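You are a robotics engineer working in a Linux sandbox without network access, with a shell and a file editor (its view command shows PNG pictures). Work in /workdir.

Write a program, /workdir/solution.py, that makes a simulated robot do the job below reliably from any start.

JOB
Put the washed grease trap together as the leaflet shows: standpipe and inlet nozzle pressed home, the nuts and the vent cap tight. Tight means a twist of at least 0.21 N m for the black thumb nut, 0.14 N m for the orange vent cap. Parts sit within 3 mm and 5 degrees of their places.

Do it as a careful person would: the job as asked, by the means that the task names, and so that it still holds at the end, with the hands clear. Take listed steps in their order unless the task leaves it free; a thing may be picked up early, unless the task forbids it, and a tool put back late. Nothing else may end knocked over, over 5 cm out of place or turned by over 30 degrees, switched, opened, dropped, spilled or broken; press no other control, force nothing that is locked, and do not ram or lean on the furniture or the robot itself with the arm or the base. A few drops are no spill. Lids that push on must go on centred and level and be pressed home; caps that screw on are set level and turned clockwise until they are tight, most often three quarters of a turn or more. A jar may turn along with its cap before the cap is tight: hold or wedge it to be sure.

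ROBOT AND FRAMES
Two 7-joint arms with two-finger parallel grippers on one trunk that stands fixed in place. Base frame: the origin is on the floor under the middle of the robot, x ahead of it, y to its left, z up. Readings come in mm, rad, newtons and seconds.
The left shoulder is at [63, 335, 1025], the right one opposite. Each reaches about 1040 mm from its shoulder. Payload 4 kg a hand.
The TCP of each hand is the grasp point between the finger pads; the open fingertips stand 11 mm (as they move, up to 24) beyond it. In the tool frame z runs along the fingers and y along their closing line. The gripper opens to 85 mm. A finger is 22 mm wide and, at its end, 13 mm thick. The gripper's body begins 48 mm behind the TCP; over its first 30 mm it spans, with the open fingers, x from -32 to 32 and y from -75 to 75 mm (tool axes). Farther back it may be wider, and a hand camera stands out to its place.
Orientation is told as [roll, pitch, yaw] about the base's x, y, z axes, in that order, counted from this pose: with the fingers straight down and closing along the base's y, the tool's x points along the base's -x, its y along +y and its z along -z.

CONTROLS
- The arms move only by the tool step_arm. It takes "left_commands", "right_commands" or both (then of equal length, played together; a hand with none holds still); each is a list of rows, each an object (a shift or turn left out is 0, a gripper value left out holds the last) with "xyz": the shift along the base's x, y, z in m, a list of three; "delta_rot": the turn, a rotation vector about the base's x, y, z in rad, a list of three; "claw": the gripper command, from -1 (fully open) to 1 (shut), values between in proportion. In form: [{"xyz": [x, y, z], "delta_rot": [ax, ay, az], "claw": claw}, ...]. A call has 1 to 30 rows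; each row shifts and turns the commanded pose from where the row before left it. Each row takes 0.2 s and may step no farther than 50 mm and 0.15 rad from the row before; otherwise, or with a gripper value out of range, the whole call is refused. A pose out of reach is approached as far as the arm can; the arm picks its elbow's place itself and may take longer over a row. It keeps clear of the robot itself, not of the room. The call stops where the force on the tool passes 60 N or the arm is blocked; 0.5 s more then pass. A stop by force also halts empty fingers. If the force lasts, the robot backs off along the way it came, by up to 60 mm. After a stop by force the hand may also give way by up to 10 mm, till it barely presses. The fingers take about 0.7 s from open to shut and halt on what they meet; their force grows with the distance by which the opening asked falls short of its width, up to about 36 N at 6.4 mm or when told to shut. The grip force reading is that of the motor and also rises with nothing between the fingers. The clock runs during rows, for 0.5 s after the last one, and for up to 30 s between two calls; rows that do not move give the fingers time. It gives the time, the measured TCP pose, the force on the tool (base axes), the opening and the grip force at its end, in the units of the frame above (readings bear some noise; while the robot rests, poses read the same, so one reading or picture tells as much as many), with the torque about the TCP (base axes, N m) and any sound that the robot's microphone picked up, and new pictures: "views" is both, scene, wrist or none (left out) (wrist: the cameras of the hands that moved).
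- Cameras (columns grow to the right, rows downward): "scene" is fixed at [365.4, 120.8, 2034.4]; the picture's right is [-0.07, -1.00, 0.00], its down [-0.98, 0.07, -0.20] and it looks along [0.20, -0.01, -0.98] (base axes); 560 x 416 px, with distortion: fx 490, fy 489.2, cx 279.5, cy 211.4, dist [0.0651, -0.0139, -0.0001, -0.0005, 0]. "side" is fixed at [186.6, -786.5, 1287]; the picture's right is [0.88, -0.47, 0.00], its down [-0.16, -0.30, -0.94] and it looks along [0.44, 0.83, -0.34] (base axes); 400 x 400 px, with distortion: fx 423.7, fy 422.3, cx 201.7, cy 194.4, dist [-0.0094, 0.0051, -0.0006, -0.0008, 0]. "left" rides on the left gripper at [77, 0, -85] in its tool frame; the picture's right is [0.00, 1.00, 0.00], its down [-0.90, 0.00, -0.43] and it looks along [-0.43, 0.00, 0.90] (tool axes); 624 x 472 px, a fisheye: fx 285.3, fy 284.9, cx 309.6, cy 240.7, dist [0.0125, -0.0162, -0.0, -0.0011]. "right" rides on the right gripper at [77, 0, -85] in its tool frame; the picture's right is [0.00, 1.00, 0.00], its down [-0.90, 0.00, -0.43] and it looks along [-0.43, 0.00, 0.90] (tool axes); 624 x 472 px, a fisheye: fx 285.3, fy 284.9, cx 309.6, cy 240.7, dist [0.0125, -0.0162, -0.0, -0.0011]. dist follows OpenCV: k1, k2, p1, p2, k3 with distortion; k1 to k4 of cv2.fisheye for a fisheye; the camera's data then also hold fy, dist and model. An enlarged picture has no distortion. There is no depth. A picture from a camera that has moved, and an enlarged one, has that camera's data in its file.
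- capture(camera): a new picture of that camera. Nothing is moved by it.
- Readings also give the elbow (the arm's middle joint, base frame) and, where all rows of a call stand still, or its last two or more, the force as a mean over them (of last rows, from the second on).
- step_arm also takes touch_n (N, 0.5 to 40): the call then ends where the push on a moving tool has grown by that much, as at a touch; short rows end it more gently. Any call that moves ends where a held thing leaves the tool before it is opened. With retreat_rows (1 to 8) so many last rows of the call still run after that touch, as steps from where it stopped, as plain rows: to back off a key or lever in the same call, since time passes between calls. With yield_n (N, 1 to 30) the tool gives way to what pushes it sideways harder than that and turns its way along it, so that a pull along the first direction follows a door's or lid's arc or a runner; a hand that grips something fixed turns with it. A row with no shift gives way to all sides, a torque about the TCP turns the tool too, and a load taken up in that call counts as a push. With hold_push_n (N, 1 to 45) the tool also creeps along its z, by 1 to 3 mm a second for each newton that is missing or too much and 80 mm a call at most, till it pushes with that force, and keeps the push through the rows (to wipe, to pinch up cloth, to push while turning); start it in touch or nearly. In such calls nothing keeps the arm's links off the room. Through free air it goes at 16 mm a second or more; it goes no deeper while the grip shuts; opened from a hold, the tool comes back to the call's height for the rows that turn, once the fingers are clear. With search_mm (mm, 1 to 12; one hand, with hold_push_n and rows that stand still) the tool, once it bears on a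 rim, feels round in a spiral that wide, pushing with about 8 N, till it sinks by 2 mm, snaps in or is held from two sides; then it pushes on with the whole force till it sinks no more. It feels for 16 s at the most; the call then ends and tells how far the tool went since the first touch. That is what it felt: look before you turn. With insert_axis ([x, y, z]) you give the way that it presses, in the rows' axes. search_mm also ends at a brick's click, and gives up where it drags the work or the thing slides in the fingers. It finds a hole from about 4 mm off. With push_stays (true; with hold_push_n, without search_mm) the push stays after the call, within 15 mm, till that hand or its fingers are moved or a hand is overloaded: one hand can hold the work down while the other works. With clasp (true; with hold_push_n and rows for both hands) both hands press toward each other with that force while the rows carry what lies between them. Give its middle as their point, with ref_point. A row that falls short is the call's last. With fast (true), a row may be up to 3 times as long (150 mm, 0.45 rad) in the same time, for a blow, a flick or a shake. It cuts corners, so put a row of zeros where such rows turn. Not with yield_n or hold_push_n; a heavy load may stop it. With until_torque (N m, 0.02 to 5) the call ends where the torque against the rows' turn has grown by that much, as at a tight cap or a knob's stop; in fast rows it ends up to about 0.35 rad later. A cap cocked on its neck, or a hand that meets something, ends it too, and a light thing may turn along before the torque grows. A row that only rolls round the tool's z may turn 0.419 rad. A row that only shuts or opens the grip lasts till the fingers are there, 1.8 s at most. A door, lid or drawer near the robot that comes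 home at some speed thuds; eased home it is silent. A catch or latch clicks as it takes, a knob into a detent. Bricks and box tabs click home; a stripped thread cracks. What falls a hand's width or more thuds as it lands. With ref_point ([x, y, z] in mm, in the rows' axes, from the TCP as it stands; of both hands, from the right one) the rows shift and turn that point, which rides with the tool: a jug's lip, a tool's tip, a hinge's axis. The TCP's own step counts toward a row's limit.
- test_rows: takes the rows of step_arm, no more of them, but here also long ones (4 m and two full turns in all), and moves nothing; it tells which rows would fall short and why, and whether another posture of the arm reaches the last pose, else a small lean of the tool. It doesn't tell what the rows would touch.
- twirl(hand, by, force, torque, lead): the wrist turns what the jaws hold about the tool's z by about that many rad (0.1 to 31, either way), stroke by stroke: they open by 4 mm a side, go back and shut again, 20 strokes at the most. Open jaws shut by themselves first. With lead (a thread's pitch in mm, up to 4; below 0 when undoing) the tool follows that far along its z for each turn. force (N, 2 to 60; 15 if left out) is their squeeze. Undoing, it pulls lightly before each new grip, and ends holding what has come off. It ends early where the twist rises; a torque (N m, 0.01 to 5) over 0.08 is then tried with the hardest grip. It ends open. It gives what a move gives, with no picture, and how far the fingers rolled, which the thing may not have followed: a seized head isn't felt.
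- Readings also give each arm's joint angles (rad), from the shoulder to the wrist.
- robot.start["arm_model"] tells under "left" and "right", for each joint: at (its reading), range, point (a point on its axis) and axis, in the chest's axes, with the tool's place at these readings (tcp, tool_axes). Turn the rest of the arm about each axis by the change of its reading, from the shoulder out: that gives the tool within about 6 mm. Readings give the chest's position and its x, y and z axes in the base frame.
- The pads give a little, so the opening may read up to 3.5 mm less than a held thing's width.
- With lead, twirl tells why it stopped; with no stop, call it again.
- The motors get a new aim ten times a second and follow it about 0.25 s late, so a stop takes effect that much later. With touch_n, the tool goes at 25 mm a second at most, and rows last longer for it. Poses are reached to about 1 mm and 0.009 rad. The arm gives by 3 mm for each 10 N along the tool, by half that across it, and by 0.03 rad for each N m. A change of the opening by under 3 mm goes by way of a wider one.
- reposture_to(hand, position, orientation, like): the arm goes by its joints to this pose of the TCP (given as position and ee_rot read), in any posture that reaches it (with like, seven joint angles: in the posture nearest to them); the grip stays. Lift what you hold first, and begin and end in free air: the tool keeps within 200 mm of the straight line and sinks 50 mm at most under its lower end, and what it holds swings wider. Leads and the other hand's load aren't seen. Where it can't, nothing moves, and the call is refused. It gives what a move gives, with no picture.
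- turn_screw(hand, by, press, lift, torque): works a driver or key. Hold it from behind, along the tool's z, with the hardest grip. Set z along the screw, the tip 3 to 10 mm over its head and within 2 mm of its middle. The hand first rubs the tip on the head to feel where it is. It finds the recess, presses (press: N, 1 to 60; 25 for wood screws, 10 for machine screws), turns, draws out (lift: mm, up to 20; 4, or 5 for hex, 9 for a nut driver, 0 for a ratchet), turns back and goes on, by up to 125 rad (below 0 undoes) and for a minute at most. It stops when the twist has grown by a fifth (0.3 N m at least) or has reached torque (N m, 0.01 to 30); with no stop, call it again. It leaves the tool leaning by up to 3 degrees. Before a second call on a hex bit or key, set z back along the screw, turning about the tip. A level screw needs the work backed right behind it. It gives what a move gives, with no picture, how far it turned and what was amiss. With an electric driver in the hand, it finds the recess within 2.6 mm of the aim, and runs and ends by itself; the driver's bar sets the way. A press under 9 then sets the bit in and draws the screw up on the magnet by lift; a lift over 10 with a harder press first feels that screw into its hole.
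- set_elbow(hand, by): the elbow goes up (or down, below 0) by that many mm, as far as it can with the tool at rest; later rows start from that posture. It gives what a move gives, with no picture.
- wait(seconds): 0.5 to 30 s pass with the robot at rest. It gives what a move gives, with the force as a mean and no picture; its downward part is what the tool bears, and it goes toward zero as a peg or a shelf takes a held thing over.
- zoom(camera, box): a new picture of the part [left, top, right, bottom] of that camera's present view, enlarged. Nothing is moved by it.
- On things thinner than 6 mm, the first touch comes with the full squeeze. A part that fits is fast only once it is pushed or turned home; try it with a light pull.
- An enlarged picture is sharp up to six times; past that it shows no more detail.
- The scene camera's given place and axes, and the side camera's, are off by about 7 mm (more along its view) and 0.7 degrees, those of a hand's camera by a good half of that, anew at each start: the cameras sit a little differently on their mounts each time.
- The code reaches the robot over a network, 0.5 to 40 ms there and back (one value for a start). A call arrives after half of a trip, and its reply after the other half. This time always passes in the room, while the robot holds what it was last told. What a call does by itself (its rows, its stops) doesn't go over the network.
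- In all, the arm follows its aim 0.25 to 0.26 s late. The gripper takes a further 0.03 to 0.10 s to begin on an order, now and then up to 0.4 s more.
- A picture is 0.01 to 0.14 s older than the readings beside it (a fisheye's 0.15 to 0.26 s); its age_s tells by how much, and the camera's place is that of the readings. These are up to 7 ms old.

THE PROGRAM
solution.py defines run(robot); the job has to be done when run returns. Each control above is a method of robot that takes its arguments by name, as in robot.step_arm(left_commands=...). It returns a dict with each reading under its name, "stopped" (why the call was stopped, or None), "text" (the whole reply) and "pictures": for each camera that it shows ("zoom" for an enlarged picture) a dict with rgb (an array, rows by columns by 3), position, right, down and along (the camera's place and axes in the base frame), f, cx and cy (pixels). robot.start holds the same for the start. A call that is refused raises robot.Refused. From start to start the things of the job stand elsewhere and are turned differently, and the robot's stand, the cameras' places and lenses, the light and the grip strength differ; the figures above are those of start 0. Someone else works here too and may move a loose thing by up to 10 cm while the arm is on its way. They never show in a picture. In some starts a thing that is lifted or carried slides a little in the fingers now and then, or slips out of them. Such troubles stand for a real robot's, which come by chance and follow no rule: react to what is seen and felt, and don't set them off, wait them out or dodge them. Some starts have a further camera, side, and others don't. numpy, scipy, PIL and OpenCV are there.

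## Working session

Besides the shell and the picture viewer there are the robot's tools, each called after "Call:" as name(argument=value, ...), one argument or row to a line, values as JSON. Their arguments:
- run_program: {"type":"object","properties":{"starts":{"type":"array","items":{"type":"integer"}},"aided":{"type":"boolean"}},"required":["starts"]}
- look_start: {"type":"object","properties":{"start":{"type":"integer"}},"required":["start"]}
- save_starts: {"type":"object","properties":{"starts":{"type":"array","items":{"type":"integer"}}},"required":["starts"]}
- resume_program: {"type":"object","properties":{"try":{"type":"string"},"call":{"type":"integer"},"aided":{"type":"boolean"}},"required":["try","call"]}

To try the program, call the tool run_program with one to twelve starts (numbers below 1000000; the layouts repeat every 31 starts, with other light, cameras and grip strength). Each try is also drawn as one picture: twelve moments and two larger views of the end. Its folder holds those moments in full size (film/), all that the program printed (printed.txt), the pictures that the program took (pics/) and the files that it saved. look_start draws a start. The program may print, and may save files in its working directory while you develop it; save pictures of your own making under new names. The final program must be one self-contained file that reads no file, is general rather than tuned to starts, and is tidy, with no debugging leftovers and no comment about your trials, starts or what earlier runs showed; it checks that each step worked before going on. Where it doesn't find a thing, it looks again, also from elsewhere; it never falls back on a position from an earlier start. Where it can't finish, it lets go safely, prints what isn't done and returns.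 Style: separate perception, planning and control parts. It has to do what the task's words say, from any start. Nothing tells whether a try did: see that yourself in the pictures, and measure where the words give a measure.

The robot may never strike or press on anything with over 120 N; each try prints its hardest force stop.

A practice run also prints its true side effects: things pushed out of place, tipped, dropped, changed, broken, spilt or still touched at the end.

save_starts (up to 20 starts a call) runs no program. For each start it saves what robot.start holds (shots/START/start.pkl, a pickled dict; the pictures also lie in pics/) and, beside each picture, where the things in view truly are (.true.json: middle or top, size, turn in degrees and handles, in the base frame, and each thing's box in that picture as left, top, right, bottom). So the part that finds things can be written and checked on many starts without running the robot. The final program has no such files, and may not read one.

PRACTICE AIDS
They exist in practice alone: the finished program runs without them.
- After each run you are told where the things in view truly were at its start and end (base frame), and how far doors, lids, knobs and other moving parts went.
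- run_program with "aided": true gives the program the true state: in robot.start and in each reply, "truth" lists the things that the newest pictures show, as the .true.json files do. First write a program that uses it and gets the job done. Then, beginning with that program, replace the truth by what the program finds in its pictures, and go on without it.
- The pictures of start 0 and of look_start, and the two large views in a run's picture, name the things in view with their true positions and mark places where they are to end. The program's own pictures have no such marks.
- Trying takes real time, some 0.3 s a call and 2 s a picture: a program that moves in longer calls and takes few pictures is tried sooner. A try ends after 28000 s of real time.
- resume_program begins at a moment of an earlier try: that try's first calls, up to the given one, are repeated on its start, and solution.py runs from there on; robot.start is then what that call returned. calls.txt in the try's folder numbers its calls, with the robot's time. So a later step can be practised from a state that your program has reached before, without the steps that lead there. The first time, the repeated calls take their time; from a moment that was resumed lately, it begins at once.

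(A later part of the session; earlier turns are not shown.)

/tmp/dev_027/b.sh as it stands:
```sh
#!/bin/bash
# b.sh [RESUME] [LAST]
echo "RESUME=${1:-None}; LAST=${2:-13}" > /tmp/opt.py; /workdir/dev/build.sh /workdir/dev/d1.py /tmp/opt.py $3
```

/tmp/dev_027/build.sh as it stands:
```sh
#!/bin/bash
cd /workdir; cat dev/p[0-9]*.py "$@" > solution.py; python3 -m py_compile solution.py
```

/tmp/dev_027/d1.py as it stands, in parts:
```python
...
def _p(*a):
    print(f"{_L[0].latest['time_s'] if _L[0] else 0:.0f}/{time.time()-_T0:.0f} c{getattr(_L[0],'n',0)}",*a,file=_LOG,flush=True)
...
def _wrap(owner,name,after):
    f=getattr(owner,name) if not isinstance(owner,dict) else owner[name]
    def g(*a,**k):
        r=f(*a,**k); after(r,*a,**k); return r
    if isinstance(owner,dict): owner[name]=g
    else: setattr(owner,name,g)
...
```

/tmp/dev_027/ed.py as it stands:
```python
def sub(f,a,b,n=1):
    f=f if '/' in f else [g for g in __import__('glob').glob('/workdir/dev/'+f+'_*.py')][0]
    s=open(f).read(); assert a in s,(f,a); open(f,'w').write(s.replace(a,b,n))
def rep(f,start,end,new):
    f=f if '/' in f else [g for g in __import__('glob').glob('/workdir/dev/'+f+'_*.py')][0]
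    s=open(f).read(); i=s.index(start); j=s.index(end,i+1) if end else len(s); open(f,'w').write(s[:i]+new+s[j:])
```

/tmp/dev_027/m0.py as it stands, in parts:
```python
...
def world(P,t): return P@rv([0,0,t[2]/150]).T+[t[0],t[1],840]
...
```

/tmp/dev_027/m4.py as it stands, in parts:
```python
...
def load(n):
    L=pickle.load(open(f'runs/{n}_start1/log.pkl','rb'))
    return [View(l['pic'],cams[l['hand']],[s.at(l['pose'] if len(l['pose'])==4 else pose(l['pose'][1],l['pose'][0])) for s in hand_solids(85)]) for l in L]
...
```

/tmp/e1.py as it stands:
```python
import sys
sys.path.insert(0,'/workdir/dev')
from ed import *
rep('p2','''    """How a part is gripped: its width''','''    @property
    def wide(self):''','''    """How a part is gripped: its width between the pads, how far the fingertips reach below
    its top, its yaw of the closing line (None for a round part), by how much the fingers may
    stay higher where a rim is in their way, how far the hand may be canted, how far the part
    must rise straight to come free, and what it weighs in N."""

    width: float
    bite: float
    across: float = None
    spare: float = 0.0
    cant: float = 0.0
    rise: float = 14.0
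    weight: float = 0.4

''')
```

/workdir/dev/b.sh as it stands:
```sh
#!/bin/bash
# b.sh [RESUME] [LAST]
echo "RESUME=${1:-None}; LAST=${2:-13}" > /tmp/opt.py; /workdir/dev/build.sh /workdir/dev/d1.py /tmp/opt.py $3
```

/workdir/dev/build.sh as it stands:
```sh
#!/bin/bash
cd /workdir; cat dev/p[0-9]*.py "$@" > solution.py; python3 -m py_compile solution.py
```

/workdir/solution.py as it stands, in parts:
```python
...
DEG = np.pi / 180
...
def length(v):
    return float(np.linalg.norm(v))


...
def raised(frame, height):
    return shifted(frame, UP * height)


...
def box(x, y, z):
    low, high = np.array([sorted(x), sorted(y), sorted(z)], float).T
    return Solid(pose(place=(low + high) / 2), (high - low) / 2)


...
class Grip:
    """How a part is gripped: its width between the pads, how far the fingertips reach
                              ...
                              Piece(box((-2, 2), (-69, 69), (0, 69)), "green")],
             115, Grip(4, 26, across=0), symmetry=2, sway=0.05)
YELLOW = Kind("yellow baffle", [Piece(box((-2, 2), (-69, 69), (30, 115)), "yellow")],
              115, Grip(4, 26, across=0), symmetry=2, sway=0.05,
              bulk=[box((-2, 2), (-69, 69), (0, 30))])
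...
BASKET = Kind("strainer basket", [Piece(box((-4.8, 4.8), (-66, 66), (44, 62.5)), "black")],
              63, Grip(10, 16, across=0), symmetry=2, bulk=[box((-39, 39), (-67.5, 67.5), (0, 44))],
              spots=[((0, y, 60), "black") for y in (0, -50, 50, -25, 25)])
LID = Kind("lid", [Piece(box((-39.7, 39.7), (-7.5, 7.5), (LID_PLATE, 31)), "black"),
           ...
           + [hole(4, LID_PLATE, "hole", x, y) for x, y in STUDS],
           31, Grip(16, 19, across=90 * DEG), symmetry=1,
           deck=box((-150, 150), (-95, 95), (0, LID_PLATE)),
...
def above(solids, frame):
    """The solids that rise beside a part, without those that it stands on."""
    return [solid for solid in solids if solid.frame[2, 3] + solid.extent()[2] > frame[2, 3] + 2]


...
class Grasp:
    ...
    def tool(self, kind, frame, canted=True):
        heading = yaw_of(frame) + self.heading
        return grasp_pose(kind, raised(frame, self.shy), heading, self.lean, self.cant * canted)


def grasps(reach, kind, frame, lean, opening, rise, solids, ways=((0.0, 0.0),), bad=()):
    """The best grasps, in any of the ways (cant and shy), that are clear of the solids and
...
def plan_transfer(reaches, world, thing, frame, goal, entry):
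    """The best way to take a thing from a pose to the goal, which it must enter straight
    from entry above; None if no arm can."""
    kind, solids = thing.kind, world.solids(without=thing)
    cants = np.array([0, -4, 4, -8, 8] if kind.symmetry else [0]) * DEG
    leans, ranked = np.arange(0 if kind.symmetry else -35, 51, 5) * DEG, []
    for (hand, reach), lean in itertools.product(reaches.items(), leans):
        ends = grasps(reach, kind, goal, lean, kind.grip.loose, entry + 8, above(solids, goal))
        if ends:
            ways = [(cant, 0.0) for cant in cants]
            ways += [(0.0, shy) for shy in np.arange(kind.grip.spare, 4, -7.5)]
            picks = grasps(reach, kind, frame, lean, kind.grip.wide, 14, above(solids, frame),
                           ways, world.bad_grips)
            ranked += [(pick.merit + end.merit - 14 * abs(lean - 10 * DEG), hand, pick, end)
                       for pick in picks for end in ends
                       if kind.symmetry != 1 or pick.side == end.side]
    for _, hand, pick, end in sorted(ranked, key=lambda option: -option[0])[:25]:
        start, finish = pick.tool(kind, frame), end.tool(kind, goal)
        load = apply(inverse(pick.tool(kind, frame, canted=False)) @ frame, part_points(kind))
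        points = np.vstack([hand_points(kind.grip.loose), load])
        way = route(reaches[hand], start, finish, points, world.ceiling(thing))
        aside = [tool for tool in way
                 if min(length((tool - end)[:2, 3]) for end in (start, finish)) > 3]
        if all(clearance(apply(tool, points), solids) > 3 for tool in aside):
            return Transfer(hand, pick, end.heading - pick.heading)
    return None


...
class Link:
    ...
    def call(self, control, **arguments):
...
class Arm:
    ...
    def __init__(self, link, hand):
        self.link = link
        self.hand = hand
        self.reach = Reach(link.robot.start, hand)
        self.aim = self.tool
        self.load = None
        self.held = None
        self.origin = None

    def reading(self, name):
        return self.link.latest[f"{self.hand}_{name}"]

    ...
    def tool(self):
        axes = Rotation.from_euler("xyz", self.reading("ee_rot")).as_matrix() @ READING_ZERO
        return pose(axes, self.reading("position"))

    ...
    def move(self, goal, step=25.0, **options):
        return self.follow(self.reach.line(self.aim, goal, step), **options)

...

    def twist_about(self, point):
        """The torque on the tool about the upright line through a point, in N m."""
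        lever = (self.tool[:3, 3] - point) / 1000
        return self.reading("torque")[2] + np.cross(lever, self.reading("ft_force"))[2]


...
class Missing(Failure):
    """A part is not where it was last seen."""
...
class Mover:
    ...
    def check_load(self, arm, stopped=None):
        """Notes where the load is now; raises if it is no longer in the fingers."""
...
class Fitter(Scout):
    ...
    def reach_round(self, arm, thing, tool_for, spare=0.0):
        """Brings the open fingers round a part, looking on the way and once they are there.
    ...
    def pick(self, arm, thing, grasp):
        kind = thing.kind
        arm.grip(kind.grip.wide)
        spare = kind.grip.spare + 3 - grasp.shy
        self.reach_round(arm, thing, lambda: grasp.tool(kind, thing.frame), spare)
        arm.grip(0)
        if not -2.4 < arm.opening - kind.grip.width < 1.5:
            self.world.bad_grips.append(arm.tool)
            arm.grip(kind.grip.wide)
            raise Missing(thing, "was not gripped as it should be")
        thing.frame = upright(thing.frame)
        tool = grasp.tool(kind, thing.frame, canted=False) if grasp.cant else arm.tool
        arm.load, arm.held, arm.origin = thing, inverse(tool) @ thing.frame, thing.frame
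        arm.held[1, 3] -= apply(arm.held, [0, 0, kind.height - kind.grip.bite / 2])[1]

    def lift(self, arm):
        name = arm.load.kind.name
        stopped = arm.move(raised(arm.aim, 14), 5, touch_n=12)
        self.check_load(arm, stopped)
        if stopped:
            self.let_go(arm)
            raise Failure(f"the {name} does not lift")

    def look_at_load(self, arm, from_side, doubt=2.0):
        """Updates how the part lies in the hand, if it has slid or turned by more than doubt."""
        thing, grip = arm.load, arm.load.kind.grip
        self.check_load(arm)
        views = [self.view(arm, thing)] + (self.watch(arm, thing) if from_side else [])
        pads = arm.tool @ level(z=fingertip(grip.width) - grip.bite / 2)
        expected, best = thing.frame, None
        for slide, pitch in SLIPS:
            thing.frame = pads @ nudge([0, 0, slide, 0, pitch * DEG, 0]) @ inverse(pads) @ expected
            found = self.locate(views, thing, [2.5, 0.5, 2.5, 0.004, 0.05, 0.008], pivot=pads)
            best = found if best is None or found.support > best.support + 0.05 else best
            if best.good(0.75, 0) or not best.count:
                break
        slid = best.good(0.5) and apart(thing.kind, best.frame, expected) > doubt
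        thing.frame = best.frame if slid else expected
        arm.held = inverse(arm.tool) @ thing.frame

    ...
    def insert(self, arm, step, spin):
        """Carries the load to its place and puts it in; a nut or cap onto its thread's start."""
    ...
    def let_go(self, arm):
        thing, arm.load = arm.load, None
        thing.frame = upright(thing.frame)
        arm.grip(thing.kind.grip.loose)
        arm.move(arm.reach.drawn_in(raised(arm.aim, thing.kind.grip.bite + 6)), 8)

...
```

```bash
cd /workdir && python3 /tmp/e1.py && cat > /tmp/e2.py <<'EOF'
import sys
sys.path.insert(0,'/workdir/dev')
from ed import *
sub('p2','115, Grip(4, 26, across=0), symmetry=2, sway=0.05)','115, Grip(4, 26, across=0, rise=36), symmetry=2, sway=0.05)')
sub('p2','115, Grip(4, 26, across=0), symmetry=2, sway=0.05,','115, Grip(4, 26, across=0, rise=36), symmetry=2, sway=0.05,')
sub('p2','''63, Grip(10, 16, across=0), symmetry=2, bulk=[box((-39, 39), (-67.5, 67.5), (0, 44))],
''','''63, Grip(10, 16, across=0, cant=8 * DEG, weight=1.3), symmetry=2,
              bulk=[box((-39, 39), (-67.5, 67.5), (0, 44))],
''')
sub('p2','Grip(16, 19, across=90 * DEG), symmetry=1','Grip(16, 19, across=90 * DEG, weight=2.4), symmetry=1')
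sub('p5','''    cants = np.array([0, -4, 4, -8, 8] if kind.symmetry else [0]) * DEG
''','''    ways = [(cant, 0.0) for cant in np.unique(np.linspace(-1, 1, 5) * kind.grip.cant)]
    ways += [(0.0, shy) for shy in np.arange(kind.grip.spare, 4, -7.5)]
''')
rep('p5','''            ways = [(cant, 0.0) for cant in cants]''','''            ranked += [(pick.merit''','''            picks = grasps(reach, kind, frame, lean, kind.grip.wide, kind.grip.rise,
                           above(solids, frame), ways, world.bad_grips)
''')
sub('p6','''        self.origin = None
''','''        self.origin = None
        self.tare = 0.0
''')
sub('p6','''    def twist_about(self, point):''','''    def weigh(self):
        """The mean downward force on the resting tool."""
        self.link.call("wait", seconds=1.0)
        return -self.reading("ft_force")[2]

    def twist_about(self, point):''')
sub('p7','''        self.reach_round(arm, thing, lambda: grasp.tool(kind, thing.frame), spare)
        arm.grip(0)
''','''        self.reach_round(arm, thing, lambda: grasp.tool(kind, thing.frame), spare)
        arm.tare = arm.weigh()
        arm.grip(0)
''')
rep('p7','    def lift(self, arm):','    def look_at_load','''    def lift(self, arm):
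        """Raises the load till it is free; leaves it if it sticks or takes something along."""
        thing, grip, start = arm.load, arm.load.kind.grip, arm.aim
        just_picked = length((thing.frame - arm.origin)[:3, 3]) < 5
        for height in np.arange(grip.rise, 0, -14)[::-1]:
            stopped = arm.move(raised(start, height), 5, touch_n=12)
            self.check_load(arm, stopped)
            if stopped or just_picked and arm.weigh() - arm.tare > grip.weight + 1.5:
                self.check_load(arm, arm.move(start, 5))
                self.world.bad_grips.append(arm.tool)
                self.let_go(arm)
                raise Missing(thing, "does not come free")

''')
EOF
python3 /tmp/e2.py && dev/build.sh && awk 'length>100' solution.py; cat dev/d1.py
```

```text
# ---- dev hooks
def tilt_of(frame): return float(np.arccos(np.clip(frame[2, 2], -1, 1)))
import pickle, time
def _d(F): return f"({F[0,3]:.1f},{F[1,3]:.1f},{F[2,3]:.1f}) y{yaw_of(F)/DEG:.1f} t{tilt_of(F)/DEG:.1f}"
_LOG=open('log.txt','w'); _T0=time.time(); _L=[None]; _V=[]
def _p(*a):
    print(f"{_L[0].latest['time_s'] if _L[0] else 0:.0f}/{time.time()-_T0:.0f} c{getattr(_L[0],'n',0)}",*a,file=_LOG,flush=True)
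def _vd(v): return dict(pic=v.data,cam=[n for n,c in _E[0].cameras.items() if c is v.camera][0],err=v.camera.error.copy(),gains=v.camera.gains,screens=[(s.frame,s.half,s.round) for s in v.screens.solids])
_E=[None]
def _wrap(owner,name,after):
    f=getattr(owner,name) if not isinstance(owner,dict) else owner[name]
    def g(*a,**k):
        r=f(*a,**k); after(r,*a,**k); return r
    if isinstance(owner,dict): owner[name]=g
    else: setattr(owner,name,g)
def _call(r,self,control,**k):
    _L[0]=self; self.n=getattr(self,'n',0)+1
    if 'truth' in r and r['truth'] and r.get('pictures'):
        self.truth=r['truth']; K=self.__dict__.setdefault('known',{})
        hands=[np.array(self.latest[h+'_position']) for h in HANDS]
        for t in r['truth']:
            c=np.array(t['centre']); old=K.setdefault(t['name'],[]); n={'black thumb nut':4,'green baffle':2}.get(t['name'],1)
            d=[length(c-o) for o in old]
            if len(old)<n and min(d+[99])>20: old.append(c); continue
            if min(d)>3:
                others=[np.array(u['centre']) for u in r['truth'] if u['name']==t['name'] and u is not t]
                i=min(range(len(old)),key=lambda i:d[i]+1e4*any(length(old[i]-o)<3 for o in others))
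                if min(length(c-h) for h in hands)>90 or 'tank' in t['name']: _p('   @ TRUTH moved',t['name'],old[i],'->',c,'tilt',t['tilt'])
                old[i]=c
    t=[l for l in r['text'].split('\n') if l.startswith(('heard','left hand','right hand','stopped','the left','the right'))]
    if t and not (len(t)==1 and 'torque grew' in t[0] and 0): _p('   #',control,[q for q in k if 'commands' not in q],' '.join(t).replace('the force on the tool changed by as much as was asked','touch').split('; the commanded')[0][:170])
_wrap(Link,'call',_call)
_wrap(Eyes,'__init__',lambda r,s,l:_E.__setitem__(0,s))
def _tr(kind,F):
    key=kind.name.replace('lid','trap lid').replace('vent ','').replace('blue tray','blue draining')
    c=apply(F,[0,0,{'tank':72}.get(kind.name,kind.height/2)])
    ts=[t for t in getattr(_L[0],'truth',[]) if key in t['name']]
    if not ts: return ''
    t=min(ts,key=lambda t:length(np.array(t['centre'])-c))
    return f" | err {np.round(c-t['centre'],1)}"+(f" y{wrap(kind.symmetry*(yaw_of(F)-t['yaw']*DEG))/DEG/kind.symmetry:.1f}" if kind.symmetry else '')+f" t{t['tilt']}"
def _loc(r,self,views,thing,freedom,**k):
    import sys
    who=sys._getframe(2).f_code.co_name
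    _V.append(1); n=len(_V)
    if who=='look_at_load' and views is _PV[0][0]:
        if r.support<_PV[0][1]+0.05: return
    _PV[0]=(views,r.support)
    if _SAVE:
        o=self.world.solids(without=thing)
        pickle.dump(dict(views=[_vd(v.behind(o)) for v in views],kind=thing.kind.name,start=thing.frame,frame=r.frame,freedom=freedom,opts=k,who=who,truth=getattr(_L[0],'truth',None)),open(f'fit{n:03d}.pkl','wb'))
    _p(f' fit{n} {who} {thing.kind.name} {_d(r.frame)} s{r.support:.2f} n{r.count} d{np.round((r.frame-thing.frame)[:3,3],1)}'+_tr(thing.kind,r.frame))
_SAVE=True; _PV=[(None,0)]
_wrap(Mover,'locate',_loc)
def _srch(r,views,kind,places,*a,**k):
    _p(f' search {kind.name}:',[f'{_d(f.frame)} s{f.support:.2f} n{f.count}' for f in r])
_wrap(globals(),'search',_srch)
_wrap(globals(),'calibrate',lambda r,views,t:_p(' calib',_d(r.frame),r.support,len(views),_tr(TANK,r.frame),[np.round(_E[0].cameras[h].error/[1,1,1,DEG,DEG,DEG],2) for h in HANDS]))
_wrap(globals(),'plan_transfer',lambda r,re,w,t,f,g,e:_p('PLAN',t.kind.name,_d(f),'->',_d(g),r and f"{r.hand} head {wrap(yaw_of(f)+r.grasp.heading)/DEG:.0f} lean {r.grasp.lean/DEG:.0f} cant {r.grasp.cant/DEG:.0f} shy {r.grasp.shy} end {wrap(yaw_of(g)+r.grasp.heading+r.spin)/DEG:.0f} m{r.grasp.merit:.0f}"))
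_wrap(globals(),'plan_stroke',lambda r,*a:_p('STROKE',r and f"{r.hand} lean {r.lean/DEG:.0f} {r.first/DEG:.0f}..{r.last/DEG:.0f}"))
_wrap(Fitter,'lower',lambda r,s,arm,g,f:_p(f'  lower gap {r:.1f} xy {np.round((arm.load.frame-g)[:2,3],1)} F',arm.reading('ft_force')))
_wrap(Fitter,'pick',lambda r,s,arm,t,g:_p(f'  picked w {arm.opening} f {arm.reading("grasp_force")}'))
def _sv(r,self,*a):
    pickle.dump([_vd(v) for v in r],open(f'survey{self.link.n}.pkl','wb'))
_wrap(Scout,'look_along',_sv)
_wrap(Scout,'seek',lambda r,s,v,*a:_sv(v,s))
_print=print
def print(*a,**k):
    if 'file' in k: return _print(*a,**k)
    _print(*a); _p('!!',*a)

def _dump(f,i):
    w=f.world
    st=dict(things=[(t.kind.name,t.frame,t.fitted) for t in w.things],fix=[(s.frame,s.half,s.round) for s in w.fixtures],spots=w.free_spots,
        cams={n:c.error for n,c in f.eyes.cameras.items()},reaches=list(f.reaches),gauged=f.gauged,aims={h:a.aim for h,a in f.arms.items()},posts=f.posts,start=dict(_START[0]),call=f.link.n,step=i)
    pickle.dump(st,open(f'state{i:02d}.pkl','wb')); _p(f'===== STEP {i} {STEPS[i].kind.name if i<len(STEPS) else "end"} at call {f.link.n}')
_START=[None]
_do=Fitter.do
def _do2(self,step):
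    _dump(self,[s is step for s in STEPS].index(True)); return _do(self,step)
Fitter.do=_do2
_run=run
RESUME=None; LAST=13
def run(robot):
    global STEPS_TODO
    if RESUME is None:
        _START[0]=robot.start
        if LAST==13: return _run(robot)
        f=Fitter(robot); f.find_tank(); f.survey(); first=0
    else:
        import glob,types
        st=pickle.load(open(f'/workdir/runs/{RESUME[0]}/state{RESUME[1]:02d}.pkl','rb'))
        _START[0]=st['start']
        f=Fitter(types.SimpleNamespace(start=st['start'])); f.link.robot=robot; f.link.latest=robot.start; f.link.n=st['call']; _L[0]=f.link
        K={k.name:k for k in (TANK,GREEN,YELLOW,PIPE,BELL,BASKET,LID,NUT,CAP,NOZZLE)}
        w=f.world; w.things=[Thing(K[n],F,b) for n,F,b in st['things']]; w.fixtures=[Solid(*s) for s in st['fix']]; w.free_spots=st['spots']
        for n,e in st['cams'].items(): f.eyes.cameras[n].gauge(e)
        f.reaches={h:f.arms[h].reach for h in st['reaches']}; f.gauged=st['gauged']; f.posts=st.get('posts',{})
        for h,a in st['aims'].items(): f.arms[h].aim=a
        if 'left_position' not in robot.start: f.link.call('wait',seconds=0.5)
        first=RESUME[1]
    for step in STEPS[first:LAST]: f.do(step)
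    _dump(f,LAST)
def _go(r,s,arm,goal):
    if arm.wound or not r: _p('  WOUND' if r else '  SHORT',arm.hand,np.round(arm.reading('joint angles'),1),_d(goal))
_wrap(Mover,'go',_go)
_wrap(Arm,'reposture',lambda r,a,g:_p('  reposture',a.hand,r,np.round(a.reading('joint angles'),1)))
```

```bash
cd /workdir && cat >> dev/d1.py <<'EOF'
_wrap(Arm,'weigh',lambda r,a:_p(f'  weigh {a.load.kind.name if a.load else "tare"} {r:.2f} net {r-a.tare:.2f} z {a.tool[2,3]:.0f} F',a.reading('ft_force'),'T',a.reading('torque')))
EOF
dev/b.sh None 13 dev/x8.py
```

```text
(no output)
```

Call:
run_program(
  starts=[25,87,16,12,2,9],
  aided=true,
)

```text
start 25: the program ran to its end; ended at 1088 s after 655 calls; force stops 0; side effects: none; picture: runs/032_start25/film.png
truly, at the start (base frame, mm): steel grease trap tank middle [678.0, 65.0, 912.0], turned -90.0 degrees; green baffle middle [632.0, -143.0, 901.0], turned -90.0 degrees; yellow baffle middle [632.0, -233.0, 901.0], turned -90.0 degrees; green baffle middle [632.0, -188.0, 901.0], turned -90.0 degrees; red siphon bell middle [726.0, -462.0, 866.0], turned 8.0 degrees; steel strainer basket middle [782.0, -200.0, 875.0], turned 0.0 degrees; grey trap lid middle [760.0, 415.0, 859.0], turned -90.0 degrees; white standpipe middle [800.0, -327.0, 888.0], turned -163.0 degrees; black thumb nut middle [592.0, 295.0, 852.0], turned -90.0 degrees; black thumb nut middle [546.0, 624.0, 848.0], turned 95.0 degrees; black thumb nut middle [561.0, 423.0, 852.0], turned 153.0 degrees; black thumb nut middle [606.0, 647.0, 848.0], turned 56.0 degrees; blue inlet nozzle middle [531.0, -311.0, 867.0], turned 161.0 degrees; orange vent cap middle [607.0, 476.0, 853.0], turned 175.0 degrees
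truly, at the end (base frame, mm): steel grease trap tank middle [678.0, 65.0, 912.0], turned -90.0 degrees; green baffle middle [678.0, 99.0, 904.0], turned -90.0 degrees; yellow baffle middle [677.0, 61.0, 904.0], turned -90.0 degrees; green baffle middle [677.0, 23.0, 904.0], turned -90.0 degrees; red siphon bell middle [680.0, -23.0, 916.0], turned 113.0 degrees; steel strainer basket middle [678.0, 148.0, 926.0], turned -90.0 degrees; grey trap lid middle [760.0, 415.0, 859.0], turned -90.0 degrees; white standpipe middle [678.0, -23.0, 891.0], turned -74.0 degrees; black thumb nut middle [592.0, 295.0, 852.0], turned -90.0 degrees; black thumb nut middle [546.0, 624.0, 848.0], turned 95.0 degrees; black thumb nut middle [561.0, 423.0, 852.0], turned 153.0 degrees; black thumb nut middle [606.0, 647.0, 848.0], turned 56.0 degrees; blue inlet nozzle middle [531.0, -311.0, 867.0], turned 161.0 degrees; orange vent cap middle [607.0, 476.0, 853.0], turned 175.0 degrees
no hand can take the lid to its place; trying again
no hand can take the lid to its place; trying again
no hand can take the lid to its place; trying again
no hand can take the lid to its place; trying again
Stopped: no hand can take the lid to its place. Not done: lid, thumb nut, thumb nut, thumb nut, thumb nut, vent cap, inlet nozzle.

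start 87: the program ran to its end; ended at 1118 s after 661 calls; force stops 0; side effects: none; picture: runs/032_start87/film.png
truly, at the start (base frame, mm): steel grease trap tank middle [678.0, 65.0, 912.0], turned -90.0 degrees; green baffle middle [632.0, -143.0, 901.0], turned -90.0 degrees; yellow baffle middle [632.0, -233.0, 901.0], turned -90.0 degrees; green baffle middle [632.0, -188.0, 901.0], turned -90.0 degrees; red siphon bell middle [726.0, -462.0, 866.0], turned 8.0 degrees; steel strainer basket middle [782.0, -200.0, 875.0], turned 0.0 degrees; grey trap lid middle [760.0, 415.0, 859.0], turned -90.0 degrees; white standpipe middle [800.0, -327.0, 888.0], turned -163.0 degrees; black thumb nut middle [592.0, 295.0, 852.0], turned -90.0 degrees; black thumb nut middle [546.0, 624.0, 848.0], turned 95.0 degrees; black thumb nut middle [561.0, 423.0, 852.0], turned 153.0 degrees; black thumb nut middle [606.0, 647.0, 848.0], turned 56.0 degrees; blue inlet nozzle middle [531.0, -311.0, 867.0], turned 161.0 degrees; orange vent cap middle [607.0, 476.0, 853.0], turned 175.0 degrees
truly, at the end (base frame, mm): steel grease trap tank middle [678.0, 65.0, 912.0], turned -90.0 degrees; green baffle middle [678.0, 100.0, 904.0], turned -90.0 degrees; yellow baffle middle [677.0, 62.0, 904.0], turned -90.0 degrees; green baffle middle [678.0, 23.0, 904.0], turned -90.0 degrees; red siphon bell middle [679.0, -22.0, 916.0], turned 113.0 degrees; steel strainer basket middle [678.0, 149.0, 926.0], turned -90.0 degrees; grey trap lid middle [760.0, 415.0, 859.0], turned -90.0 degrees; white standpipe middle [678.0, -23.0, 891.0], turned -74.0 degrees; black thumb nut middle [592.0, 295.0, 852.0], turned -90.0 degrees; black thumb nut middle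 [546.0, 624.0, 848.0], turned 95.0 degrees; black thumb nut middle [561.0, 423.0, 852.0], turned 153.0 degrees; black thumb nut middle [606.0, 647.0, 848.0], turned 56.0 degrees; blue inlet nozzle middle [531.0, -311.0, 867.0], turned 161.0 degrees; orange vent cap middle [607.0, 476.0, 853.0], turned 175.0 degrees
the strainer basket does not come free; looking again
no hand can take the lid to its place; trying again
no hand can take the lid to its place; trying again
no hand can take the lid to its place; trying again
no hand can take the lid to its place; trying again
Stopped: no hand can take the lid to its place. Not done: lid, thumb nut, thumb nut, thumb nut, thumb nut, vent cap, inlet nozzle.

start 16: the program ran to its end; ended at 1970 s after 1132 calls; force stops 0; side effects: none; picture: runs/032_start16/film.png
truly, at the start (base frame, mm): steel grease trap tank middle [644.0, 70.0, 912.0], turned -90.0 degrees; green baffle middle [632.0, -143.0, 901.0], turned -90.0 degrees; yellow baffle middle [632.0, -233.0, 901.0], turned -90.0 degrees; green baffle middle [632.0, -188.0, 901.0], turned -90.0 degrees; red siphon bell middle [656.0, -343.0, 870.0], turned 171.0 degrees; steel strainer basket middle [774.0, -272.0, 875.0], turned -161.0 degrees; grey trap lid middle [760.0, 415.0, 859.0], turned -90.0 degrees; white standpipe middle [778.0, -87.0, 884.0], turned -145.0 degrees; black thumb nut middle [628.0, 274.0, 852.0], turned -65.0 degrees; black thumb nut middle [676.0, 670.0, 848.0], turned -24.0 degrees; black thumb nut middle [628.0, 522.0, 852.0], turned 92.0 degrees; black thumb nut middle [574.0, 338.0, 852.0], turned -13.0 degrees; blue inlet nozzle middle [571.0, -362.0, 871.0], turned -175.0 degrees; orange vent cap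 middle [592.0, 655.0, 849.0], turned -137.0 degrees
truly, at the end (base frame, mm): steel grease trap tank middle [643.0, 70.0, 912.0], turned -90.0 degrees; green baffle middle [643.0, 104.0, 904.0], turned -91.0 degrees; yellow baffle middle [643.0, 65.0, 904.0], turned -90.0 degrees; green baffle middle [642.0, 28.0, 904.0], turned -90.0 degrees; steel strainer basket middle [644.0, 153.0, 926.0], turned -90.0 degrees; grey trap lid middle [644.0, 71.0, 980.0], turned -90.0 degrees; black thumb nut middle [560.0, 175.0, 978.0], turned -64.0 degrees; black thumb nut middle [558.0, -35.0, 978.0], turned -124.0 degrees; black thumb nut middle [728.0, 174.0, 978.0], turned 21.0 degrees; black thumb nut middle [726.0, -36.0, 978.0], turned -68.0 degrees; blue inlet nozzle middle [644.0, 154.0, 996.0], turned -146.0 degrees; orange vent cap middle [643.0, -17.0, 982.0], turned 163.0 degrees
the thumb nut or something beside it was touched too early; looking again

start 12: the program ran to its end; ended at 1812 s after 1042 calls; force stops 0; side effects: none; picture: runs/032_start12/film.png
truly, at the start (base frame, mm): steel grease trap tank middle [638.0, 77.0, 912.0], turned -93.0 degrees; green baffle middle [582.0, -143.0, 901.0], turned -90.0 degrees; yellow baffle middle [582.0, -233.0, 901.0], turned -90.0 degrees; green baffle middle [582.0, -188.0, 901.0], turned -90.0 degrees; red siphon bell middle [584.0, -448.0, 866.0], turned 21.0 degrees; steel strainer basket middle [732.0, -200.0, 875.0], turned 0.0 degrees; grey trap lid middle [710.0, 415.0, 859.0], turned -90.0 degrees; white standpipe middle [749.0, -312.0, 888.0], turned -113.0 degrees; black thumb nut middle [573.0, 442.0, 852.0], turned -164.0 degrees; black thumb nut middle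 [542.0, 355.0, 852.0], turned -90.0 degrees; black thumb nut middle [474.0, 467.0, 848.0], turned -173.0 degrees; black thumb nut middle [665.0, 623.0, 848.0], turned 68.0 degrees; blue inlet nozzle middle [517.0, -331.0, 871.0], turned 26.0 degrees; orange vent cap middle [510.0, 595.0, 849.0], turned -49.0 degrees; grey draining tray middle [642.0, -245.0, 857.0], turned -90.0 degrees
truly, at the end (base frame, mm): steel grease trap tank middle [637.0, 77.0, 912.0], turned -93.0 degrees; green baffle middle [638.0, 111.0, 904.0], turned -93.0 degrees; yellow baffle middle [637.0, 73.0, 904.0], turned -93.0 degrees; green baffle middle [634.0, 34.0, 904.0], turned -93.0 degrees; red siphon bell middle [632.0, -10.0, 916.0], turned 128.0 degrees; grey trap lid middle [637.0, 76.0, 980.0], turned -93.0 degrees; white standpipe middle [632.0, -11.0, 891.0], turned -47.0 degrees; black thumb nut middle [715.0, -33.0, 978.0], turned 80.0 degrees; black thumb nut middle [559.0, 186.0, 978.0], turned -146.0 degrees; black thumb nut middle [727.0, 177.0, 978.0], turned 128.0 degrees; black thumb nut middle [547.0, -23.0, 978.0], turned -34.0 degrees; blue inlet nozzle middle [642.0, 159.0, 996.0], turned 67.0 degrees; orange vent cap middle [632.0, -12.0, 982.0], turned -172.0 degrees

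start 2: the program ran to its end; ended at 2043 s after 1175 calls; force stops 0; side effects: none; picture: runs/032_start2/film.png
truly, at the start (base frame, mm): steel grease trap tank middle [667.0, -72.0, 912.0], turned -86.0 degrees; green baffle middle [632.0, -293.0, 901.0], turned -90.0 degrees; yellow baffle middle [632.0, -383.0, 901.0], turned -90.0 degrees; green baffle middle [632.0, -338.0, 901.0], turned -90.0 degrees; red siphon bell middle [661.0, -562.0, 866.0], turned -3.0 degrees; steel strainer basket middle [782.0, -350.0, 875.0], turned 0.0 degrees; grey trap lid middle [760.0, 265.0, 859.0], turned -90.0 degrees; white standpipe middle [912.0, -432.0, 884.0], turned -4.0 degrees; black thumb nut middle [627.0, 124.0, 852.0], turned 106.0 degrees; black thumb nut middle [524.0, 413.0, 848.0], turned -106.0 degrees; black thumb nut middle [592.0, 265.0, 852.0], turned -90.0 degrees; black thumb nut middle [602.0, 381.0, 852.0], turned 90.0 degrees; blue inlet nozzle middle [595.0, -506.0, 871.0], turned 177.0 degrees; orange vent cap middle [652.0, 503.0, 849.0], turned 98.0 degrees; blue draining tray middle [702.0, 265.0, 846.0], turned -90.0 degrees
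truly, at the end (base frame, mm): steel grease trap tank middle [666.0, -72.0, 912.0], turned -86.0 degrees; green baffle middle [664.0, -38.0, 904.0], turned -86.0 degrees; yellow baffle middle [667.0, -75.0, 904.0], turned -86.0 degrees; green baffle middle [670.0, -113.0, 904.0], turned -86.0 degrees; steel strainer basket middle [660.0, 12.0, 926.0], turned 94.0 degrees; grey trap lid middle [667.0, -72.0, 980.0], turned -86.0 degrees; white standpipe middle [673.0, -159.0, 891.0], turned 105.0 degrees; black thumb nut middle [575.0, 27.0, 978.0], turned 126.0 degrees; black thumb nut middle [590.0, -182.0, 978.0], turned -178.0 degrees; black thumb nut middle [758.0, -170.0, 978.0], turned -158.0 degrees; black thumb nut middle [743.0, 39.0, 978.0], turned -39.0 degrees; blue inlet nozzle middle [662.0, 11.0, 996.0], turned -135.0 degrees; orange vent cap middle [673.0, -159.0, 982.0], turned 12.0 degrees
the strainer basket was not gripped as it should be; looking again
the lid does not come free; looking again

start 9: the program ran to its end; ended at 1927 s after 1067 calls; force stops 0; side effects: none; picture: runs/032_start9/film.png
truly, at the start (base frame, mm): steel grease trap tank middle [644.0, 17.0, 912.0], turned -89.0 degrees; green baffle middle [632.0, -193.0, 901.0], turned -90.0 degrees; yellow baffle middle [632.0, -283.0, 901.0], turned -90.0 degrees; green baffle middle [632.0, -238.0, 901.0], turned -90.0 degrees; red siphon bell middle [668.0, -384.0, 870.0], turned -36.0 degrees; steel strainer basket middle [782.0, -250.0, 875.0], turned 0.0 degrees; grey trap lid middle [760.0, 365.0, 859.0], turned -90.0 degrees; white standpipe middle [759.0, -516.0, 884.0], turned -127.0 degrees; black thumb nut middle [592.0, 245.0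, 852.0], turned -90.0 degrees; black thumb nut middle [523.0, 285.0, 848.0], turned 24.0 degrees; black thumb nut middle [573.0, 374.0, 852.0], turned -57.0 degrees; black thumb nut middle [523.0, 479.0, 848.0], turned -66.0 degrees; blue inlet nozzle middle [532.0, -361.0, 867.0], turned 73.0 degrees; orange vent cap middle [677.0, 597.0, 849.0], turned -48.0 degrees
truly, at the end (base frame, mm): steel grease trap tank middle [643.0, 16.0, 912.0], turned -89.0 degrees; green baffle middle [642.0, 49.0, 904.0], turned -89.0 degrees; yellow baffle middle [644.0, 12.0, 904.0], turned -89.0 degrees; green baffle middle [644.0, -26.0, 904.0], turned -90.0 degrees; steel strainer basket middle [642.0, 101.0, 926.0], turned -89.0 degrees; grey trap lid middle [644.0, 16.0, 980.0], turned -89.0 degrees; white standpipe middle [644.0, -72.0, 891.0], turned -22.0 degrees; black thumb nut middle [558.0, 120.0, 978.0], turned 129.0 degrees; black thumb nut middle [728.0, -88.0, 978.0], turned 10.0 degrees; black thumb nut middle [726.0, 122.0, 978.0], turned -110.0 degrees; black thumb nut middle [560.0, -90.0, 978.0], turned -147.0 degrees; blue inlet nozzle middle [643.0, 99.0, 996.0], turned 74.0 degrees; orange vent cap middle [645.0, -72.0, 982.0], turned -108.0 degrees
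the thumb nut is not between the fingers; looking again
```

```bash
cd /workdir; for s in 25 87 16 12 2 9; do echo == $s; grep -E "weigh [a-su-z]|weigh th" runs/032_start$s/log.txt | awk '{for(i=1;i<=NF;i++) if($i=="net") printf "%s:%s ", $4, $(i+1)}'; echo; done; grep -n -B12 -A12 "does not come free" runs/032_start87/log.txt | cut -c1-220; grep -n -B10 -A25 "does not come free" runs/032_start2/log.txt | cut -c1-220
```

```text
== 25
green:0.50 green:1.20 green:0.50 yellow:1.10 yellow:0.50 yellow:0.40 green:1.00 green:0.50 green:0.90 standpipe:0.50 siphon:1.40 strainer:1.30 
== 87
green:0.40 green:0.80 green:0.70 yellow:0.30 yellow:-0.20 yellow:0.30 green:0.80 green:0.60 green:0.10 standpipe:-0.30 siphon:0.50 strainer:3.00 strainer:1.70 
== 16
green:0.90 green:0.70 green:0.30 yellow:0.40 yellow:0.30 yellow:0.70 green:1.70 green:1.50 green:1.30 standpipe:0.60 siphon:0.60 strainer:0.90 lid:2.10 thumb:-0.30 thumb:0.50 thumb:0.40 thumb:-0.30 vent:-1.00 inlet:1.20 
== 12
green:1.30 green:1.20 green:1.30 yellow:1.10 yellow:-0.70 yellow:0.20 green:1.40 green:0.80 green:1.90 standpipe:-0.30 siphon:0.10 strainer:0.80 lid:2.60 thumb:-0.30 thumb:0.80 thumb:1.30 thumb:0.50 vent:-1.00 inlet:0.60 
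== 2
green:-0.40 green:0.30 green:0.40 yellow:0.20 yellow:0.20 yellow:0.30 green:1.00 green:0.70 green:0.80 standpipe:1.30 standpipe:0.80 siphon:0.20 strainer:1.00 lid:4.50 lid:2.70 thumb:0.20 thumb:-1.40 thumb:0.80 thumb:-0.10 vent:-0.70 inlet:0.20 
== 9
green:1.40 green:1.40 green:0.50 yellow:-0.10 yellow:-0.50 yellow:-0.90 green:0.50 green:0.80 green:0.60 standpipe:0.50 siphon:0.40 strainer:0.10 lid:2.10 thumb:-0.60 thumb:-0.20 thumb:0.00 thumb:-2.20 vent:-0.70 inlet:0.20 
92-553/1470 c358   lower gap -3.6 xy [0.3 0.5] F [0.7, 1.4, -0.4]
93-556/1478 c359    # step_arm ['touch_n'] stopped in row 13 (right hand): touch
94-556/1478 c359   lower gap 0.2 xy [0.7 0.3] F [-0.1, 0.1, 0.6]
95-563/1492 c368  fit35 check siphon bell (678.4,-22.3,889.4) y-164.7 t0.0 s0.89 n247 d[-0.3 -0.  -0.8] | err [-0.6 -0.3 -0.6] t0
96-563/1492 c368 ===== STEP 5 strainer basket at call 368
97-563/1492 c368 PLAN strainer basket (782.3,-199.7,843.0) y-0.3 t0.0 -> (677.9,149.2,895.0) y-90.0 t0.0 right head 90 lean 35 cant -4 shy 0.0 end 0 m19
98-568/1500 c372  fit36 reach_round strainer basket (781.7,-199.1,842.8) y-0.1 t0.0 s0.91 n68 d[-0.7  0.5 -0.2] | err [-0.3  0.9 -0.7] y-0.1 t0
99-573/1508 c376  fit37 reach_round strainer basket (781.9,-199.1,841.4) y-0.0 t0.0 s0.94 n140 d[ 0.2  0.  -1.4] | err [-0.1  0.9 -2.1] y-0.0 t0
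100-573/1508 c376  fit38 reach_round strainer basket (781.9,-199.6,841.7) y-0.0 t0.0 s0.94 n71 d[ 0.1 -0.5  0.3] | err [-0.1  0.4 -1.8] y-0.0 t0
101-576/1511 c378   weigh tare -1.20 net -0.30 z 914 F [0.2, -0.2, 1.2] T [0.04, 0.01, 0.02]
102-577/1513 c379   picked w 10.0 f 45.0
103-580/1518 c381   weigh strainer basket 1.80 net 3.00 z 928 F [0.1, 0.6, -1.8] T [-0.04, 0.01, -0.01]
104:583/1523 c384 !! the strainer basket does not come free; looking again
105-610/1574 c399  search strainer basket: ['(781.9,-198.9,844.0) y-0.1 t0.0 s0.93 n466']
106-610/1574 c399 PLAN strainer basket (781.9,-198.9,844.0) y-0.1 t0.0 -> (677.9,149.2,895.0) y-90.0 t0.0 right head 90 lean 35 cant -4 shy 0.0 end 0 m-2
107-629/1595 c403  fit39 reach_round strainer basket (781.3,-195.0,843.6) y-0.1 t0.0 s0.85 n71 d[-0.6  4.  -0.3] | err [-0.7  4.   0.1] y-0.1 t0
108-634/1602 c407  fit40 reach_round strainer basket (781.4,-194.8,843.2) y-0.1 t0.0 s0.86 n144 d[ 0.1  0.2 -0.5] | err [-0.6  4.2 -0.3] y-0.1 t0
109-634/1602 c407  fit41 reach_round strainer basket (781.4,-195.2,843.2) y-0.1 t0.0 s0.89 n73 d[ 0.  -0.4  0.1] | err [-0.6  3.8 -0.3] y-0.1 t0
110-636/1605 c409   weigh tare -0.60 net 0.60 z 917 F [-1.2, 0.2, 0.6] T [0.01, 0.01, -0.02]
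111-638/1607 c410   picked w 10.5 f 45.1
112-640/1611 c412   weigh strainer basket 1.10 net 1.70 z 930 F [0.8, -0.4, -1.1] T [0.01, -0.02, 0.02]
113-656/1642 c419  fit42 look_at_load strainer basket (671.6,149.3,1001.5) y-90.1 t0.3 s0.93 n139 d[-5.3 -0.1  0.5] | err [-0.2  0.3  0. ] y-0.1 t1
114-658/1650 c423  fit43 track_base tank (677.8,65.5,840.0) y-90.0 t0.0 s0.89 n209 d[-0.2  0.1  0. ] | err [-0.2  0.5  0. ] y0.0 t0
115-662/1661 c428  fit44 look_at_load strainer basket (677.5,148.8,972.7) y-90.1 t0.4 s0.95 n133 d[-0.4 -0.1 -0.2] | err [-0.7 -0.2  0.2] y-0.1 t1
116-669/1673 c435   lower gap -3.5 xy [-0.3 -0.2] F [1.2, -0.4, -1.2]
135-730/1785 c475   lower gap -0.2 xy [-0.3  0.1] F [1.6, -1.0, 2.3]
136-736/1797 c484  fit52 check strainer basket (660.5,11.7,895.4) y94.0 t0.0 s0.84 n329 d[-0.5 -0.3  0.7] | err [-0.5 -0.3  0.9] y-0.0 t0
137-736/1797 c484 ===== STEP 6 lid at call 484
138-736/1797 c484 PLAN lid (760.2,265.2,842.8) y-90.0 t0.0 -> (667.1,-71.6,964.8) y-86.0 t0.0 left head -90 lean 30 cant -0 shy 0.0 end -86 m25
139-747/1808 c489  fit53 reach_round lid (759.9,265.0,842.7) y-90.1 t0.0 s0.91 n136 d[-0.3 -0.2 -0.1] | err [-0.1 -0.  -0.8] y-0.1 t0
140-753/1815 c493  fit54 reach_round lid (760.0,265.0,842.8) y-90.1 t0.0 s0.84 n231 d[0.1 0.  0.1] | err [-0.   0.  -0.7] y-0.1 t0
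141-753/1815 c493  fit55 reach_round lid (760.1,265.3,843.3) y-90.0 t0.0 s0.76 n96 d[0.1 0.3 0.5] | err [ 0.1  0.3 -0.2] y-0.0 t0
142-756/1818 c496   weigh tare -0.40 net -0.40 z 882 F [0.9, 0.7, 0.4] T [0.0, -0.01, -0.02]
143-757/1820 c497   picked w 16.4 f 36.9
144-760/1824 c499   weigh lid 4.10 net 4.50 z 896 F [-1.0, 0.3, -4.1] T [0.02, 0.02, 0.01]
145:763/1829 c502 !! the lid does not come free; looking again
146-783/1880 c516  search lid: ['(760.0,264.4,843.2) y-90.1 t0.0 s0.97 n771']
147-783/1880 c516 PLAN lid (760.0,264.4,843.2) y-90.1 t0.0 -> (667.1,-71.6,964.8) y-86.0 t0.0 left head -90 lean 30 cant -0 shy 0.0 end -86 m5
148-817/1909 c520  fit56 reach_round lid (759.7,263.9,842.9) y-90.2 t0.0 s0.97 n129 d[-0.3 -0.6 -0.3] | err [-0.3 -0.1 -0.6] y-0.2 t0
149-822/1916 c524  fit57 reach_round lid (759.8,263.9,843.0) y-90.1 t0.0 s0.89 n223 d[0.1 0.  0.1] | err [-0.2 -0.1 -0.5] y-0.1 t0
150-822/1916 c524  fit58 reach_round lid (760.0,264.2,843.6) y-90.1 t0.0 s0.82 n94 d[0.2 0.3 0.6] | err [0.  0.2 0.1] y-0.1 t0
151-825/1919 c527   weigh tare 1.00 net 1.40 z 882 F [-0.1, 0.1, -1.0] T [0.01, 0.0, -0.02]
152-826/1921 c528   picked w 15.9 f 36.9
153-829/1925 c530   weigh lid 3.70 net 2.70 z 895 F [-0.1, 0.2, -3.7] T [0.01, -0.03, 0.0]
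154-843/1948 c537  fit59 look_at_load lid (667.4,-70.8,1002.3) y-86.3 t0.3 s0.81 n218 d[0.  0.5 0.2] | err [ 0.3  0.2 -1.2] y-0.3 t0
155-845/1955 c541  fit60 track_base tank (666.9,-71.6,840.0) y-86.1 t0.0 s1.00 n92 d[-0.3  0.   0. ] | err [-0.1  0.4  0. ] y-0.1 t0
156-849/1964 c546  fit61 look_at_load lid (667.3,-70.4,992.1) y-86.3 t0.2 s0.78 n216 d[0.  0.7 0.1] | err [ 0.3  0.6 -1.4] y-0.3 t0
157-853/1972 c548    # step_arm ['touch_n'] stopped in row 12 (left hand): touch
158-853/1972 c548   lower gap -0.7 xy [ 1.3 -1. ] F [0.4, 0.7, -3.3]
159-860/1987 c557  fit62 check lid (668.1,-71.7,964.2) y-86.3 t0.0 s0.86 n362 d[-0.2  0.9  0.1] | err [ 0.1  0.3 -1.3] y-0.3 t0
160-860/1987 c557 ===== STEP 7 thumb nut at call 557
161-860/1993 c557 PLAN thumb nut (627.3,124.6,844.5) y90.2 t0.0 -> (575.9,27.3,970.0) y-86.0 t0.0 left head -90 lean 30 cant -0 shy 0.0 end -26 m26
162-860/2000 c557 PLAN thumb nut (627.3,124.6,844.5) y90.2 t0.0 -> (575.9,27.3,970.0) y-86.0 t0.0 left head -90 lean 30 cant -0 shy 0.0 end -26 m26
163-877/2017 c561  fit63 reach_round thumb nut (627.5,124.0,845.0) y90.2 t0.0 s0.97 n61 d[ 0.3 -0.5  0.5] | err [0.5 0.  1.5] t0
164-882/2024 c565  fit64 reach_round thumb nut (627.4,124.3,844.3) y90.2 t0.0 s0.93 n122 d[-0.1  0.3 -0.7] | err [0.4 0.3 0.8] t0
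165-882/2024 c565  fit65 reach_round thumb nut (627.4,124.5,843.8) y90.2 t0.0 s0.93 n61 d[-0.   0.1 -0.4] | err [0.4 0.5 0.3] t0
166-885/2027 c568   weigh tare 0.10 net -0.90 z 874 F [0.0, 0.0, -0.1] T [-0.02, -0.02, 0.0]
167-886/2029 c569   picked w 28.6 f 36.9
168-888/2033 c571   weigh thumb nut 0.30 net 0.20 z 889 F [-0.1, -0.2, -0.3] T [0.01, -0.01, -0.04]
169-895/2046 c574  fit66 look_at_load thumb nut (575.7,27.3,1014.6) y153.7 t1.0 s0.97 n61 d[-0.1  0.3 -0.4] | err [-1.2  0.2 -0.9] t0
170-897/2054 c578  fit67 track_base lid (667.8,-72.0,964.8) y-86.3 t0.0 s0.91 n362 d[-0.3 -0.3  0. ] | err [-0.2 -0.  -0.7] y-0.3 t0
```

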